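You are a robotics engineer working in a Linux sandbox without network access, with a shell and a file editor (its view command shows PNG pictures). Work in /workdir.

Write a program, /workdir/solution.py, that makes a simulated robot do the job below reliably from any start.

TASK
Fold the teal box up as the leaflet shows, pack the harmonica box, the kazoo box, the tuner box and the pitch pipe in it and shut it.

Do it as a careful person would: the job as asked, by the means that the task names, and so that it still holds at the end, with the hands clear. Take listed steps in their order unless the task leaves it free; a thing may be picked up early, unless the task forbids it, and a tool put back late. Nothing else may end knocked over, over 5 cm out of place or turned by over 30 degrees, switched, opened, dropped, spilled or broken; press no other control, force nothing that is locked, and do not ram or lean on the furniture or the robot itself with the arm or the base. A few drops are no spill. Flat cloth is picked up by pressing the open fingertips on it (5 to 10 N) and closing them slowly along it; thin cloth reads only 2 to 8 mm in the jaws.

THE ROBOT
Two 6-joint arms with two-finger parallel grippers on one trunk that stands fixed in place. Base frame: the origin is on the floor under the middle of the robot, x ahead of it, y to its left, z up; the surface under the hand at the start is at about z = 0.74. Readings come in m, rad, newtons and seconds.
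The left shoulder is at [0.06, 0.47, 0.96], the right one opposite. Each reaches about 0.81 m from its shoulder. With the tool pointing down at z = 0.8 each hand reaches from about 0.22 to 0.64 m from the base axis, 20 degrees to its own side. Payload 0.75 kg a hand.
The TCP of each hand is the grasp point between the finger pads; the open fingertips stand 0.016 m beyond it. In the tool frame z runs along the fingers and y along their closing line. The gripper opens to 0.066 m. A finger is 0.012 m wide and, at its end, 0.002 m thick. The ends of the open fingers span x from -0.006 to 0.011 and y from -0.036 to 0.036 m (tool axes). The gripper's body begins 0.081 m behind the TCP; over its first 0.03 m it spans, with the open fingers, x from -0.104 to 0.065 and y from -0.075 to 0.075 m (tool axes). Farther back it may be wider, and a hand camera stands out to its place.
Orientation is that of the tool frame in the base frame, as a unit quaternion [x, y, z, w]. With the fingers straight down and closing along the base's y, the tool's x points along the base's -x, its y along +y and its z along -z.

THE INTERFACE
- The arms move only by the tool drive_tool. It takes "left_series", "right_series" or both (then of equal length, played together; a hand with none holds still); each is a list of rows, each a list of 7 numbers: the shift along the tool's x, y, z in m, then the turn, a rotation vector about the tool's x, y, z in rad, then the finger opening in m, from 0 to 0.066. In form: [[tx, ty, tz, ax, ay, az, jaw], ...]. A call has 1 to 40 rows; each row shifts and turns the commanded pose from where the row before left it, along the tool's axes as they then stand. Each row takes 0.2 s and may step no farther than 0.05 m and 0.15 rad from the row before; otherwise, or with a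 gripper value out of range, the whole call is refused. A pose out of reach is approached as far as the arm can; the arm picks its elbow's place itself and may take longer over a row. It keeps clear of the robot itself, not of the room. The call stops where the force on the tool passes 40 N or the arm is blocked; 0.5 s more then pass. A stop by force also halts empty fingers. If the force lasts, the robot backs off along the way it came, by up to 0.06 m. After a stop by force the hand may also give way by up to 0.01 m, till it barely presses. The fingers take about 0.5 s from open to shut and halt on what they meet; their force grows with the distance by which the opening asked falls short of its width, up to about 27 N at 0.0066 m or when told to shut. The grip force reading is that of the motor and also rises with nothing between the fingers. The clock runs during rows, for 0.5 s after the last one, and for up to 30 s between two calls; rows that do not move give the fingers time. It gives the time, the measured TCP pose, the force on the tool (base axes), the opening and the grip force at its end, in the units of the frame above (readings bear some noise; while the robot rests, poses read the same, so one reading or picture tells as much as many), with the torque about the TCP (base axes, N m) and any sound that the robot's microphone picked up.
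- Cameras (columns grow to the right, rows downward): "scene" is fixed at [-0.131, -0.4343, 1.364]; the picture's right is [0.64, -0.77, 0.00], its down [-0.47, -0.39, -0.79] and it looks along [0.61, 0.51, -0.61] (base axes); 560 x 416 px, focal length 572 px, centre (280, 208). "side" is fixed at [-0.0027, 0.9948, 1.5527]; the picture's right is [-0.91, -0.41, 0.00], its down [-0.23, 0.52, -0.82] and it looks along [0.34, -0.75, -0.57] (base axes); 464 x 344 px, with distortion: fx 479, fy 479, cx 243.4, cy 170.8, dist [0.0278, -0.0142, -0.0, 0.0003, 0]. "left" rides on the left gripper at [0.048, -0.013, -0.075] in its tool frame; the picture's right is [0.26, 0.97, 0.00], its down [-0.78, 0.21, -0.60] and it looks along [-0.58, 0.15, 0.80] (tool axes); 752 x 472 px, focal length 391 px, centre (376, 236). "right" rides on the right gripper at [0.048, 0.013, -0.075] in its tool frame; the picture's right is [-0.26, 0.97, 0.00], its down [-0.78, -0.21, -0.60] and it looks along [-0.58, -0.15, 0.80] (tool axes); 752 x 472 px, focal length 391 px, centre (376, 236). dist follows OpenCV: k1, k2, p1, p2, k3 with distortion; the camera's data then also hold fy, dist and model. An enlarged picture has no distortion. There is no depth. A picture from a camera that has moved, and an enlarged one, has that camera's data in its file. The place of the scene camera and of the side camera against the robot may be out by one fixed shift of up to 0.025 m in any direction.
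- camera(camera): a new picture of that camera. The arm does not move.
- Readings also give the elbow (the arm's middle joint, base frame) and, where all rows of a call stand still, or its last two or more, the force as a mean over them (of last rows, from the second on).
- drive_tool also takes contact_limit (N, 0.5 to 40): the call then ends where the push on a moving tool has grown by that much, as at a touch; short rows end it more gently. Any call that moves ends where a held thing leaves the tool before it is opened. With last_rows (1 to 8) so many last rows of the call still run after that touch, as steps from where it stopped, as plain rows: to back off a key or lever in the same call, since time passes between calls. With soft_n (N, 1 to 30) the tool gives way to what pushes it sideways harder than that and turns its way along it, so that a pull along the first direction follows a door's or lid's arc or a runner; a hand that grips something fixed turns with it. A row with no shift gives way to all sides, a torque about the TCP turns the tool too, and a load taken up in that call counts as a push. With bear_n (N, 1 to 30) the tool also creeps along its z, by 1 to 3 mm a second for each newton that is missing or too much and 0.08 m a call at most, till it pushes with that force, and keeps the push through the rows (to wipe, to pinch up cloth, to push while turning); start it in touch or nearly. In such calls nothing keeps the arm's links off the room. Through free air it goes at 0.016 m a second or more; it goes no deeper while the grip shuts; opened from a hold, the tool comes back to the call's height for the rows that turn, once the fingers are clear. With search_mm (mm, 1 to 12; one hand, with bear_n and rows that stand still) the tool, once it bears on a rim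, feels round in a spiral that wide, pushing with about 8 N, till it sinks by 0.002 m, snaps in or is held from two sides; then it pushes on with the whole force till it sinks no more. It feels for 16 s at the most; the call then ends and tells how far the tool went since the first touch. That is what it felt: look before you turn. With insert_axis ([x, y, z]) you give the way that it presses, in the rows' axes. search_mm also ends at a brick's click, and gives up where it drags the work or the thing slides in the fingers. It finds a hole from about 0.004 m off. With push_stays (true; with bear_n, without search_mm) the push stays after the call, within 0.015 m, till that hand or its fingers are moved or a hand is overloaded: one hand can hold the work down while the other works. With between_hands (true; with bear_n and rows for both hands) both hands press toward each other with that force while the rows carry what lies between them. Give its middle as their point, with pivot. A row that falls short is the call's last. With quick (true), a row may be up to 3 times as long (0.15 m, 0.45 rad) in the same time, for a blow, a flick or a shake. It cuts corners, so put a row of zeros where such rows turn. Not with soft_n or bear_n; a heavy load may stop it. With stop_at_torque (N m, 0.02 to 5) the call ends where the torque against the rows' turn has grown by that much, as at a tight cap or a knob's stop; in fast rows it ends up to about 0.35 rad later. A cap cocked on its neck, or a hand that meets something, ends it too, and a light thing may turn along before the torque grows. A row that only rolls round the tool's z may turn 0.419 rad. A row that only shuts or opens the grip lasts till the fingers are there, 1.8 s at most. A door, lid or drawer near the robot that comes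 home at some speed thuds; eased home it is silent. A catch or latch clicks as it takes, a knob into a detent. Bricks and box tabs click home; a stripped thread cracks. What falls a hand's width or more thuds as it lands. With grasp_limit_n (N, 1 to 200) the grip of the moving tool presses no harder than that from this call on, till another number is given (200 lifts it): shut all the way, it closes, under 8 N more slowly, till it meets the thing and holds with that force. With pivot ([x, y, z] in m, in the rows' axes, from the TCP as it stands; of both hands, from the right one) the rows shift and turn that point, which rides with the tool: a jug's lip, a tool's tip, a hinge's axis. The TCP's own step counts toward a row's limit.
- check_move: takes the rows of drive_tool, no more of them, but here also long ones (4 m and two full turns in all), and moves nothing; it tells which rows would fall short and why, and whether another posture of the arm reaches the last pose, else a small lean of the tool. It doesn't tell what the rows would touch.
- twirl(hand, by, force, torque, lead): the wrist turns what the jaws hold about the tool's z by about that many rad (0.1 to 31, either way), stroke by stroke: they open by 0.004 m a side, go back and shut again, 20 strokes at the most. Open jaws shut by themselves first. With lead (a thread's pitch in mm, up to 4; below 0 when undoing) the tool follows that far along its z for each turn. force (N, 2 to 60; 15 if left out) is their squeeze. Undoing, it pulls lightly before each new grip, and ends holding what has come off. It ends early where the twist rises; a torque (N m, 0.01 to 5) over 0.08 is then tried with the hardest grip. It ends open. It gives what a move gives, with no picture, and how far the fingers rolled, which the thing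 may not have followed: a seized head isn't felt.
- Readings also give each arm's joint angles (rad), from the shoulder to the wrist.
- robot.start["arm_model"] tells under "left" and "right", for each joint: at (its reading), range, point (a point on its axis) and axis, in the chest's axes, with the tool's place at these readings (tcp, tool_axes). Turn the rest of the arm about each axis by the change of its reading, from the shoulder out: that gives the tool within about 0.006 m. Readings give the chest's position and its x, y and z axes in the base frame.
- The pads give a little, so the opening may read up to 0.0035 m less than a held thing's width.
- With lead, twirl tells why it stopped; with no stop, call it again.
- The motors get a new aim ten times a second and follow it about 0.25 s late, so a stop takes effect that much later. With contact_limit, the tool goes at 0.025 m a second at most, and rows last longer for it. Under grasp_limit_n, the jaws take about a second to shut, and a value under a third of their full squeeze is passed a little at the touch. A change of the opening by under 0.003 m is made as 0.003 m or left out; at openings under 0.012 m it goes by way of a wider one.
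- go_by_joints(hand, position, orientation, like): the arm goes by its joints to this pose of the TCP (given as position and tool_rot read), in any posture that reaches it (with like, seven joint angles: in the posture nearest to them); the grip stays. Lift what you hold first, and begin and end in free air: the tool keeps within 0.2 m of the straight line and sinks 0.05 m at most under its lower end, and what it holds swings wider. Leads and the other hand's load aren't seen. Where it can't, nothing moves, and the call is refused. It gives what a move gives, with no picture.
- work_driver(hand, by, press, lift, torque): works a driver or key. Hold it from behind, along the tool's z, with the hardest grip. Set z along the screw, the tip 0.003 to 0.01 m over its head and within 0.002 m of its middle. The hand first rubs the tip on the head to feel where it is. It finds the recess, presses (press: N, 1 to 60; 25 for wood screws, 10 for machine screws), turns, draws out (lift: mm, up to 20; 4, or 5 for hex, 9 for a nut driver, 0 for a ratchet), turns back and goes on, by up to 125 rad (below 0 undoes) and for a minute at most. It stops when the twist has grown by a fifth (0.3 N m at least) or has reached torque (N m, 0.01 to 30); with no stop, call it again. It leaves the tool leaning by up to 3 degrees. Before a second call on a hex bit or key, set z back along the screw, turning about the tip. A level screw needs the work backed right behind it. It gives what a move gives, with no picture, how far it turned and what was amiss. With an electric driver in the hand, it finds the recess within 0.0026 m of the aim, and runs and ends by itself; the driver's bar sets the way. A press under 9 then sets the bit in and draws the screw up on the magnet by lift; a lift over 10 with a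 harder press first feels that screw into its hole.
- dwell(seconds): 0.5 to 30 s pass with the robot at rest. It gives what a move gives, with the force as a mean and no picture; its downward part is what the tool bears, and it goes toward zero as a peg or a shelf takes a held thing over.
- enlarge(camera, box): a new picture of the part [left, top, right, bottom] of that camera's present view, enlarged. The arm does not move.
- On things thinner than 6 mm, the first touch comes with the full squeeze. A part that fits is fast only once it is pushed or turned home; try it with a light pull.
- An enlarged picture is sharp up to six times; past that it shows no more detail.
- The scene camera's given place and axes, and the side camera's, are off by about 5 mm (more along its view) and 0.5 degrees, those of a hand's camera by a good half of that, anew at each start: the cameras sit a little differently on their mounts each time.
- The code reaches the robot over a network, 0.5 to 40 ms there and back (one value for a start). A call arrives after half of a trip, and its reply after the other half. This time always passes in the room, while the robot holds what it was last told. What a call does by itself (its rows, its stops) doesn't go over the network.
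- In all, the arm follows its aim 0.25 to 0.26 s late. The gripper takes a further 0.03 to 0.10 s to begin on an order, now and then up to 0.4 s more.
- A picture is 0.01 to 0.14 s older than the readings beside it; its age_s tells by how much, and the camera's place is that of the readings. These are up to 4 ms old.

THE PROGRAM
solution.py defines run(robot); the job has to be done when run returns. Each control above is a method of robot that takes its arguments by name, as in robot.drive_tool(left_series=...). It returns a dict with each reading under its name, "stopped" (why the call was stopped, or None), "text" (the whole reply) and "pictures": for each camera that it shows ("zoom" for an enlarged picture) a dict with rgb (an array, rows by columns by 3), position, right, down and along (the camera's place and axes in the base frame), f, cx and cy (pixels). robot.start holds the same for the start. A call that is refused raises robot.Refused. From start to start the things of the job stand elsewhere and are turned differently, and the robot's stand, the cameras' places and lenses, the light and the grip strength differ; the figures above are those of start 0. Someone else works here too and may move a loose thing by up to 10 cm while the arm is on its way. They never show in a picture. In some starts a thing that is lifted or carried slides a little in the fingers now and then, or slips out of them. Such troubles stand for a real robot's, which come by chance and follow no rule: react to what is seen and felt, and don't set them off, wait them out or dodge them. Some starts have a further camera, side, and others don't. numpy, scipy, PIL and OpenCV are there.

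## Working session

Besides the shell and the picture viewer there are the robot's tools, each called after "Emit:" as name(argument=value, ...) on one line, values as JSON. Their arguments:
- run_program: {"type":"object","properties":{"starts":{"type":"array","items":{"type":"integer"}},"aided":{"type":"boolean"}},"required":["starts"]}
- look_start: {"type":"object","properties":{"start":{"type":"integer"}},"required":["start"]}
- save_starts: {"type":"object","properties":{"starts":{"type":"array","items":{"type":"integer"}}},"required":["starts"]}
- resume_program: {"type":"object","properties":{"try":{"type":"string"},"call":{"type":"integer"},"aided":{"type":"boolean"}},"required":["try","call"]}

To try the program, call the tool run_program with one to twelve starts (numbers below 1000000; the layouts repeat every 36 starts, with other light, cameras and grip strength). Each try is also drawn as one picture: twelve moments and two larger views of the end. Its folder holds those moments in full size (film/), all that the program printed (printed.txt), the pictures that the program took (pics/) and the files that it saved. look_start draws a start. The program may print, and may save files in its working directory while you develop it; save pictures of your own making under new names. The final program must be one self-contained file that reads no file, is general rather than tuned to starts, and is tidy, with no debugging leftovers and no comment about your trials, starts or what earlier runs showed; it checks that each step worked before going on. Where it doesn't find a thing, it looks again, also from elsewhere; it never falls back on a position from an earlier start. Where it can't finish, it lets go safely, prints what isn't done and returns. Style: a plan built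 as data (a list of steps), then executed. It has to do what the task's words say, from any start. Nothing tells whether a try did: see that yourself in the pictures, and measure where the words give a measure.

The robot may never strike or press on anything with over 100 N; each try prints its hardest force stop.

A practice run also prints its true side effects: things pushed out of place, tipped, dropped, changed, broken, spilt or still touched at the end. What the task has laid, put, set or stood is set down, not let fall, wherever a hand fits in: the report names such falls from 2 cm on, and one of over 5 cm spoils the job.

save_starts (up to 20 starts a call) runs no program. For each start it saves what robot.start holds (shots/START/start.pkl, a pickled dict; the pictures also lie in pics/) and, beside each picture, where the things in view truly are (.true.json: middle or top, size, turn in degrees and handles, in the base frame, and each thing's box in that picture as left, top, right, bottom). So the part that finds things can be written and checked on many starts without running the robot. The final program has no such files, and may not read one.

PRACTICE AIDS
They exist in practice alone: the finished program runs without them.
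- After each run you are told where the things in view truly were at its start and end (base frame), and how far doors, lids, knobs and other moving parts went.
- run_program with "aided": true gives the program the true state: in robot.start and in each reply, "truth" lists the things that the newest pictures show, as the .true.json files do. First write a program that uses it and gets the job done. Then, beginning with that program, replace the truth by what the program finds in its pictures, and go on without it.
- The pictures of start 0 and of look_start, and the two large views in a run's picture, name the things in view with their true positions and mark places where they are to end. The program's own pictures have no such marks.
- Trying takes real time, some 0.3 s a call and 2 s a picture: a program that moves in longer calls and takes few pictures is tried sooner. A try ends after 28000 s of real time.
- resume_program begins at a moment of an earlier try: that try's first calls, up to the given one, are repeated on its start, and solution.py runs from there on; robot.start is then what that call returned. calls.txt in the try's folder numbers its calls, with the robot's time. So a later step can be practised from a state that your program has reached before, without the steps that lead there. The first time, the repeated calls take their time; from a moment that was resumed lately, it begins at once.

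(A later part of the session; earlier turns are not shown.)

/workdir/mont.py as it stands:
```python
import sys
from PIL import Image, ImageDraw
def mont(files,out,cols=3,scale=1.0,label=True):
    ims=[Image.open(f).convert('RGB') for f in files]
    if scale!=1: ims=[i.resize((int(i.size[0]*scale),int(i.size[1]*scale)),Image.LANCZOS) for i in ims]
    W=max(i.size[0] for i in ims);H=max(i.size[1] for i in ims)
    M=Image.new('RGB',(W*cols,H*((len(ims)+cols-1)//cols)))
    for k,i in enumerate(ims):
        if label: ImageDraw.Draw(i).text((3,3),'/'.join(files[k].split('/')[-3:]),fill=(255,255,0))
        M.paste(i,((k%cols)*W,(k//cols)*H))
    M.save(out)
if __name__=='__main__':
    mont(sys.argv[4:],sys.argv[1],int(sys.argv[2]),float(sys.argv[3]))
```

View /workdir/start0/pics/000_scene.png

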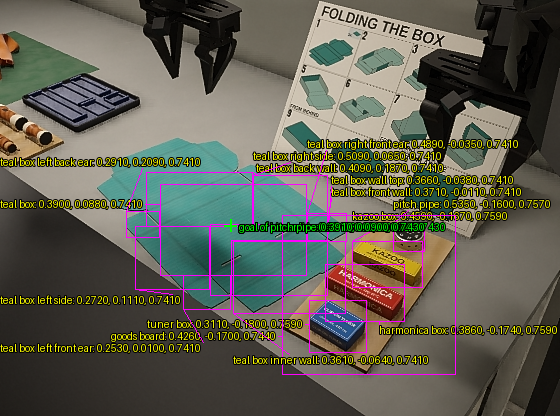

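```bash
cd /workdir && ls runs runs/020* pics | head -80; cat vis0.py; cat an3.py; cat fake.py; cat last.sh; nproc; free -g
```

```text
pics:

runs:
002_start0
003_start0
004_start0
005_start0
006_start2
007_start2
008_start2
009_start2
010_start2
011_start2
012_start2
013_start2
014_start2
015_start2
016_start2
017_start2
018_start2
019_start2
020_start2
020_start38

runs/020_start2:
calls.txt
film
film.png
log.txt
pics
printed.txt
rec.pkl
solution.py

runs/020_start38:
calls.txt
film
film.png
log.txt
pics
printed.txt
rec.pkl
solution.py
import numpy as np,cv2
from scipy.optimize import least_squares
from scipy.ndimage import map_coordinates
from scipy.spatial.transform import Rotation as Rot
HALF=np.array([(0,-178.3),(35.3,-178.3),(38.3,-181.3),(68.3,-181.3),(71.3,-178.3),(91,-178.3),(94,-128),(94,-126),(98.5,-126),(98.5,-82),(97.2,-77),(97.2,-75),(100.3,-75),(100.3,-133.2),(132.7,-133.2),(143,-113.3),(143,-74),(145,-74),(145,74),(143,74),(143,108.2),(132.7,128.2),(100.3,128.2),(100.3,74),(96.7,74),(96.7,124.5),(93,124.5),(93,131),(100,133.5),(108,138.5),(115.5,146),(123,157),(131,173.5),(132,177),(132,245.5),(93.3,261),(93.3,267.5),(87.3,267.5),(75.5,307.3),(0,307.3)])/1000
OUT=np.vstack([HALF,(HALF*[-1,1])[::-1]])
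SLOTS=[np.array([(s*35.3,-67.7),(s*71.8,-67.7),(s*71.8,-72.7),(s*35.3,-72.7)])/1000 for s in(1,-1)]
S=4000;X0,Y0=-0.35,-0.4
def _sdf():
    m=np.zeros((int(0.95*S),int(0.7*S)),np.uint8)
    f=lambda p:np.round((p-[X0,Y0])*S*16).astype(np.int32)
    cv2.fillPoly(m,[f(OUT)],1,shift=4)
    cv2.fillPoly(m,[f(s) for s in SLOTS],0,shift=4)
    return (cv2.distanceTransform(1-m,cv2.DIST_L2,5)-cv2.distanceTransform(m,cv2.DIST_L2,5))/S
SDF=_sdf()
def sdf(xy): return map_coordinates(SDF,[(xy[:,1]-Y0)*S,(xy[:,0]-X0)*S],order=1,mode='nearest')
def tealness(rgb):
    im=cv2.GaussianBlur(rgb.astype(np.float32),(0,0),0.7)
    R,G,B=im[...,0],im[...,1],im[...,2]
    t=np.minimum(G,B*1.15)-R
    return t,t/(G+12),im.max(2)
def edges(rgb,hand=True):
    t,r,v=tealness(rgb)
    m=((r>0.25)&(t>14)).astype(np.uint8)
    top=cv2.dilate(t*m,np.ones((7,7)))
    soft=t/np.maximum(top,14)
    m2=((soft>0.5)&(cv2.dilate(m,np.ones((3,3)))>0)&(r>0.12)).astype(np.uint8)
    dark=cv2.morphologyEx(((v<60)&(m==0)).astype(np.uint8),cv2.MORPH_OPEN,np.ones((13,13) if hand else (5,5)))
    bad=cv2.dilate(dark,np.ones((25,25) if hand else (7,7)))>0
    P=[]
    for ax in (0,1):
        a=(slice(None,-1),slice(None)) if ax==0 else (slice(None),slice(None,-1)); b=(slice(1,None),slice(None)) if ax==0 else (slice(None),slice(1,None))
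        e=(m2[a]!=m2[b])&~bad[a]&(np.abs(soft[a]-soft[b])>0.12)
        y,x=np.nonzero(e); f=np.clip((0.5-soft[a][e])/(soft[b][e]-soft[a][e]),0,1)
        P.append(np.stack([x+0.5+(f if ax==1 else 0),y+0.5+(f if ax==0 else 0)],1))
    return np.vstack(P)
def camR(c): return Rot.from_matrix(np.column_stack([c['right'],c['down'],c['along']])).as_matrix()
def fitcam(c,rgb,bp,bR,hand=True):
    uv=edges(rgb,hand); d=np.column_stack([(uv-[c['cx'],c['cy']])/c['f'],np.ones(len(uv))])
    C0=bR.T@(np.array(c['position'])-bp); R0=bR.T@camR(c)
    def res(x):
        R=Rot.from_rotvec(x[3:]).as_matrix()@R0; C=C0+x[:3]
        w=d@R.T; s=(0.003-C[2])/np.minimum(w[:,2],-0.05)
        return np.r_[sdf(C[:2]+w[:,:2]*s[:,None])*c['f']/s, x[:3]/0.01, x[3:]/0.05]
    x=np.zeros(6)
    for sc in (20,6,2,0.8):
        o=least_squares(res,x,loss='cauchy',f_scale=sc,x_scale=[.01]*3+[.03]*3,diff_step=None); x=o.x
    r=res(x)[:-6]; cov=np.linalg.inv(o.jac.T@o.jac)
    return bp+bR@(C0+x[:3]), bR@Rot.from_rotvec(x[3:]).as_matrix()@R0, r, np.sqrt(np.diag(cov)),uv
import pickle,numpy as np,os,sys
os.chdir('tmp'); sys.path.insert(0,'..')
from lib0 import *
from vis0 import camR
os.chdir('..')
from scipy.optimize import least_squares
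np.set_printoptions(linewidth=200,suppress=True,precision=1)
def grav(k,q):
    p,R,Jm=k.fk(q,True); A=Jm[3:].T
    Rr=np.eye(3);t=np.zeros(3);P=[]
    for i in range(6):
        P.append(Rr@k.pt[i]+t); r=rv(k.ax[i]*(q[i]-k.q0[i])); t=t+Rr@(k.pt[i]-r@k.pt[i]); Rr=Rr@r
    ms=[(1,0.8,0.3*P[1]+0.7*P[2]),(2,0.35,(P[2]+P[3])/2),(3,0.45,(P[3]+P[4])/2),(4,0.1,(P[4]+P[5])/2),(5,0.7,p+R@[-0.02,0,-0.11])]
    return np.array([sum(A[j]@np.cross(c-P[j],[0,0,-9.81*m]) for l,m,c in ms if l>=j) for j in range(6)])
if __name__=='__main__':
  for d,s in (('runs/004_start0',0),('runs/006_start2',2)):
    st=pickle.load(open(f'shots/{s}/start.pkl','rb'))
    for h in HANDS:
        k=Kin(st['arm_model'][h],np.array([0,0,0.96]))
        D=[x for x in pickle.load(open(d+'/fit.pkl','rb')) if x['h']==h and x['inl']>0.6]
        for x in D:
            x['q']=np.array(x['read'][h+'_joint angles'])[J]; x['g']=grav(k,x['q'])
            p=np.array(x['read'][h+'_position']); Rt=Rot.from_quat(x['read'][h+'_tool_rot']).as_matrix()
            dR=x['R']@camR(x['pic']).T; x['pt']=x['C']+dR@(p-x['pic']['position']); x['Rt']=dR@Rt; x['p']=p; x['Rr']=Rt
            x['J']=k.fk(x['q'],True)[2]
        for name,use in (('off',[]),('off+sag',[1]),('off+sag+lash',[1,2])):
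            def res(v,raw=False):
                o=[]
                for x in D:
                    dq=v[:6]+(1 in use)*v[12:18]*x['g']+(2 in use)*v[18:24]*np.tanh(x['g']/0.03)
                    e=x['J']@dq+np.r_[x['Rr']@v[6:9],x['Rr']@v[9:12]]+np.r_[v[24:27],0,0,v[27]]
                    e[:3]+=np.cross([0,0,v[27]],x['p']-[0.4,0.1,0])
                    o.append(e-np.r_[x['pt']-x['p'],rlog(x['Rt']@x['Rr'].T)])
                o=np.array(o)
                return o if raw else np.r_[(o/([0.0004]*3+[0.002]*3)).ravel(),v/([0.03]*6+[0.005]*3+[0.02]*3+[0.02]*6+[0.01]*6+[0.0005]*3+[0.005])]
            v=least_squares(res,np.zeros(28),loss='soft_l1').x; o=res(v,True)
            print(s,h,name,'rms',np.round(o.std(0)*1000,2),'dq',v[:6]*1000,'mnt',v[6:12]*1000,'sag',v[12:18]*1000,'lash',v[18:24]*1000)
  print('friction')
  rec=pickle.load(open('runs/006_start2/rec.pkl','rb'))
  kin={h:Kin(st['arm_model'][h],np.array([0,0,0.96])) for h in HANDS}
  prev={h:(kin[h].q0,kin[h].q0) for h in HANDS}; rows=[]
  for r in rec:
    if 'cmd' not in r: continue
    for h in HANDS:
        q=np.array(r['read'][h+'_joint angles'])[J]; qc=kin[h].ik(r['cmd'][h][0],r['cmd'][h][1],q)
        dc=qc-prev[h][0]; dq=q-prev[h][1]; prev[h]=(qc,q)
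        if np.abs(dc).max()>0.001: rows.append((h,dc,dq,q-qc,grav(kin[h],q)))
  for h in HANDS:
    for j in range(6):
        for sg in (1,-1):
            s=np.array([(r[3][j],r[4][j],r[2][j]) for r in rows if r[0]==h and sg*r[2][j]>0.006 and abs(r[3][j])<0.06])
            c=np.polyfit(s[:,1],s[:,0],1) if j else [0,s[:,0].mean()]
            print(h,j,sg,len(s),'med %.1f sd %.1f'%(np.median(s[:,0])*1000,s[:,0].std()*1000),'fit',np.array(c)*1000,'res %.1f'%(1000*(s[:,0]-np.polyval(c,s[:,1])).std()),'g %.1f..%.1f'%(s[:,1].min(),s[:,1].max()),end=' | ')
        print()
"""Kinematic dry run: python3 fake.py START"""
import pickle,sys,json,glob,os,numpy as np,runpy
from scipy.spatial.transform import Rotation as Rot
s=int(sys.argv[1]); st=pickle.load(open(f'shots/{s}/start.pkl','rb')); T={}
for f in glob.glob(f'shots/{s}/pics/*.true.json'):
    for t in json.load(open(f))['things']: T[t['name']]=t
st['truth']=list(T.values()); os.chdir('tmp'); M=runpy.run_path('../solution.py')
class Fake:
    Refused=RuntimeError
    def __init__(s):
        s.start=st; s.arm={h:M['Arm'](h,st) for h in M['HANDS']}; s.cmd={h:a.fk(a.q0) for h,a in s.arm.items()}; s.r=dict(st); s.r['text']='chest'
    def rep(s):
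        for h,a in s.arm.items():
            a.MAX_REACH=0.605; a.limits=a.limits*0+[-9,9]
            a.q=a.ik(*s.cmd[h],a.q); s.r[h+'_joint angles']=np.insert(a.q,2,0)
        return dict(s.r)
    def drive_tool(s,**k):
        for h in s.arm:
            for r in k.get(h+'_series',[]):
                assert np.linalg.norm(r[:3])<=0.05 and np.linalg.norm(r[3:6])<=0.15 and 0<=r[6]<=0.066,r
                p,R=s.cmd[h]; s.cmd[h]=(p+R@r[:3],R@M['turn'](r[3:6])); s.r[h+'_finger_gap']=r[6]; s.rep()
        return s.rep()
    def go_by_joints(s,hand,position,orientation,like):
        s.cmd[hand]=(np.array(position),Rot.from_quat(orientation).as_matrix()); s.arm[hand].q=np.delete(like,2); return s.rep()
    def check_move(s,**k): return {'text':'ok'}
    def dwell(s,seconds): return s.rep()
    def camera(s,camera): return dict(stopped=None,pictures=st['pictures'],truth=st['truth'])
    def enlarge(s,camera,box): return dict(stopped=None,pictures={'zoom':st['pictures'][camera]},truth=st['truth'])
M['run'](Fake()); print('dry run ok')
d=$(ls -d runs/* | tail -1); echo $d; cat $d/log.txt; tail -5 $d/printed.txt | cut -c1-300
python3 mont.py tmp/m.png ${1:-3} ${2:-0.8} $(ls $d/pics/*.png | grep -v '/000_')
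2
               total        used        free      shared  buff/cache   available
Mem:               3           0           3           0           0           3
Swap:              0           0           0
```

```bash
cd /workdir && ls runs/002_start0/pics runs/003_start0/pics tmp | head -80; cat shots/2/pics/000_scene.true.json | python3 -c "
import json,sys
d=json.load(sys.stdin)
for t in d['things']: print(t)
" | cut -c1-420 | head -30
```

```text
runs/002_start0/pics:
000_left.json
000_left.png
000_right.json
000_right.png
000_scene.json
000_scene.png
000_side.json
000_side.png
001_zoom.json
001_zoom.png
002_zoom.json
002_zoom.png
003_zoom.json
003_zoom.png
004_zoom.json
004_zoom.png
005_zoom.json
005_zoom.png
006_zoom.json
006_zoom.png
007_zoom.json
007_zoom.png
008_zoom.json
008_zoom.png
009_zoom.json
009_zoom.png
010_zoom.json
010_zoom.png
011_zoom.json
011_zoom.png

runs/003_start0/pics:
000_left.json
000_left.png
000_right.json
000_right.png
000_scene.json
000_scene.png
000_side.json
000_side.png
016_scene.json
016_scene.png
017_zoom.json
017_zoom.png
018_left.json
018_left.png

tmp:
log.txt
m.png
rec.pkl
{'name': 'teal box', 'centre': [0.399, 0.106, 0.741], 'size': [0.193, 0.153, 0.003], 'yaw': 19.0, 'tilt': 0, 'foot_top_z': [0.74, 0.743], 'box': [211, 204, 311, 271]}
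{'name': 'harmonica box', 'centre': [0.383, -0.19, 0.759], 'size': [0.108, 0.034, 0.023], 'yaw': -88.0, 'tilt': 0, 'foot_top_z': [0.748, 0.771], 'box': [272, 130, 288, 163]}
{'name': 'teal box inside', 'top': [0.398, 0.107, 0.743], 'size': [0.166, 0.116], 'yaw': 19.0}
{'name': 'kazoo box', 'centre': [0.456, -0.186, 0.759], 'size': [0.1, 0.03, 0.022], 'yaw': -85.0, 'tilt': 0, 'foot_top_z': [0.748, 0.77], 'box': [245, 131, 259, 161]}
{'name': 'tuner box', 'centre': [0.309, -0.195, 0.759], 'size': [0.062, 0.044, 0.022], 'yaw': -91.0, 'tilt': 0, 'foot_top_z': [0.748, 0.77], 'box': [299, 136, 318, 158]}
{'name': 'pitch pipe', 'centre': [0.533, -0.181, 0.757], 'size': [0.048, 0.048, 0.019], 'yaw': -86.0, 'tilt': 0, 'foot_top_z': [0.748, 0.767], 'box': [214, 137, 233, 153]}
{'name': 'goods board', 'centre': [0.423, -0.188, 0.744], 'size': [0.13, 0.3, 0.008], 'yaw': -86.0, 'tilt': 0, 'foot_top_z': [0.74, 0.748], 'box': [205, 133, 322, 169]}
{'name': 'teal box left side', 'centre': [0.285, 0.066, 0.741], 'moves': 'turns', 'axis': [-0.33, 0.94, 0.0], 'pivot': [0.307, 0.074, 0.741], 'now': 0.0, 'shut_open': [90.0, 0.0], 'box': [293, 201, 332, 253]}
{'name': 'teal box left front ear', 'centre': [0.318, -0.031, 0.741], 'handles': [[0.335, -0.049, 0.741]], 'moves': 'turns', 'axis': [-0.94, -0.33, 0.0], 'pivot': [0.308, -0.003, 0.741], 'now': -0.0, 'shut_open': [90.0, 0.0], 'box': [289, 185, 312, 204]}
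{'name': 'teal box left back ear', 'centre': [0.252, 0.161, 0.741], 'handles': [[0.254, 0.183, 0.741]], 'moves': 'turns', 'axis': [0.94, 0.33, 0.0], 'pivot': [0.26, 0.135, 0.741], 'now': 0.0, 'shut_open': [90.0, 0.0], 'box': [312, 249, 336, 274]}
{'name': 'teal box inner wall', 'centre': [0.449, -0.041, 0.741], 'handles': [[0.454, -0.056, 0.741]], 'moves': 'turns', 'axis': [-0.94, -0.33, 0.0], 'pivot': [0.442, -0.019, 0.741], 'now': -0.0, 'shut_open': [90.0, 0.0], 'box': [209, 176, 286, 200]}
{'name': 'teal box front wall', 'centre': [0.432, 0.01, 0.741], 'moves': 'turns', 'axis': [-0.94, -0.33, 0.0], 'pivot': [0.424, 0.033, 0.741], 'now': -0.0, 'shut_open': [90.0, 0.0], 'box': [208, 190, 293, 217]}
{'name': 'teal box wall top', 'centre': [0.441, -0.016, 0.741], 'moves': 'turns', 'axis': [-0.94, -0.33, 0.0], 'pivot': [0.439, -0.012, 0.741], 'now': -0.0, 'shut_open': [90.0, 0.0], 'box': [210, 188, 287, 202]}
{'name': 'teal box back wall', 'centre': [0.366, 0.201, 0.741], 'moves': 'turns', 'axis': [0.94, 0.33, 0.0], 'pivot': [0.373, 0.178, 0.741], 'now': -0.0, 'shut_open': [90.0, 0.0], 'box': [220, 254, 318, 291]}
{'name': 'teal box left lid wing', 'centre': [0.229, 0.258, 0.741], 'handles': [[0.212, 0.264, 0.741]], 'moves': 'turns', 'axis': [-0.33, 0.94, 0.0], 'pivot': [0.247, 0.261, 0.741], 'now': 0.0, 'shut_open': [90.0, 0.0], 'box': [316, 275, 354, 333]}
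{'name': 'teal box lid', 'centre': [0.334, 0.291, 0.741], 'moves': 'turns', 'axis': [0.94, 0.33, 0.0], 'pivot': [0.358, 0.223, 0.741], 'now': 0.0, 'shut_open': [90.0, 0.0], 'box': [225, 273, 338, 359]}
```

```bash
cd /workdir && python3 mont.py tmp/m.png 3 0.9 runs/002_start0/pics/00[1-9]_zoom.png
```

```text
(no output)
```

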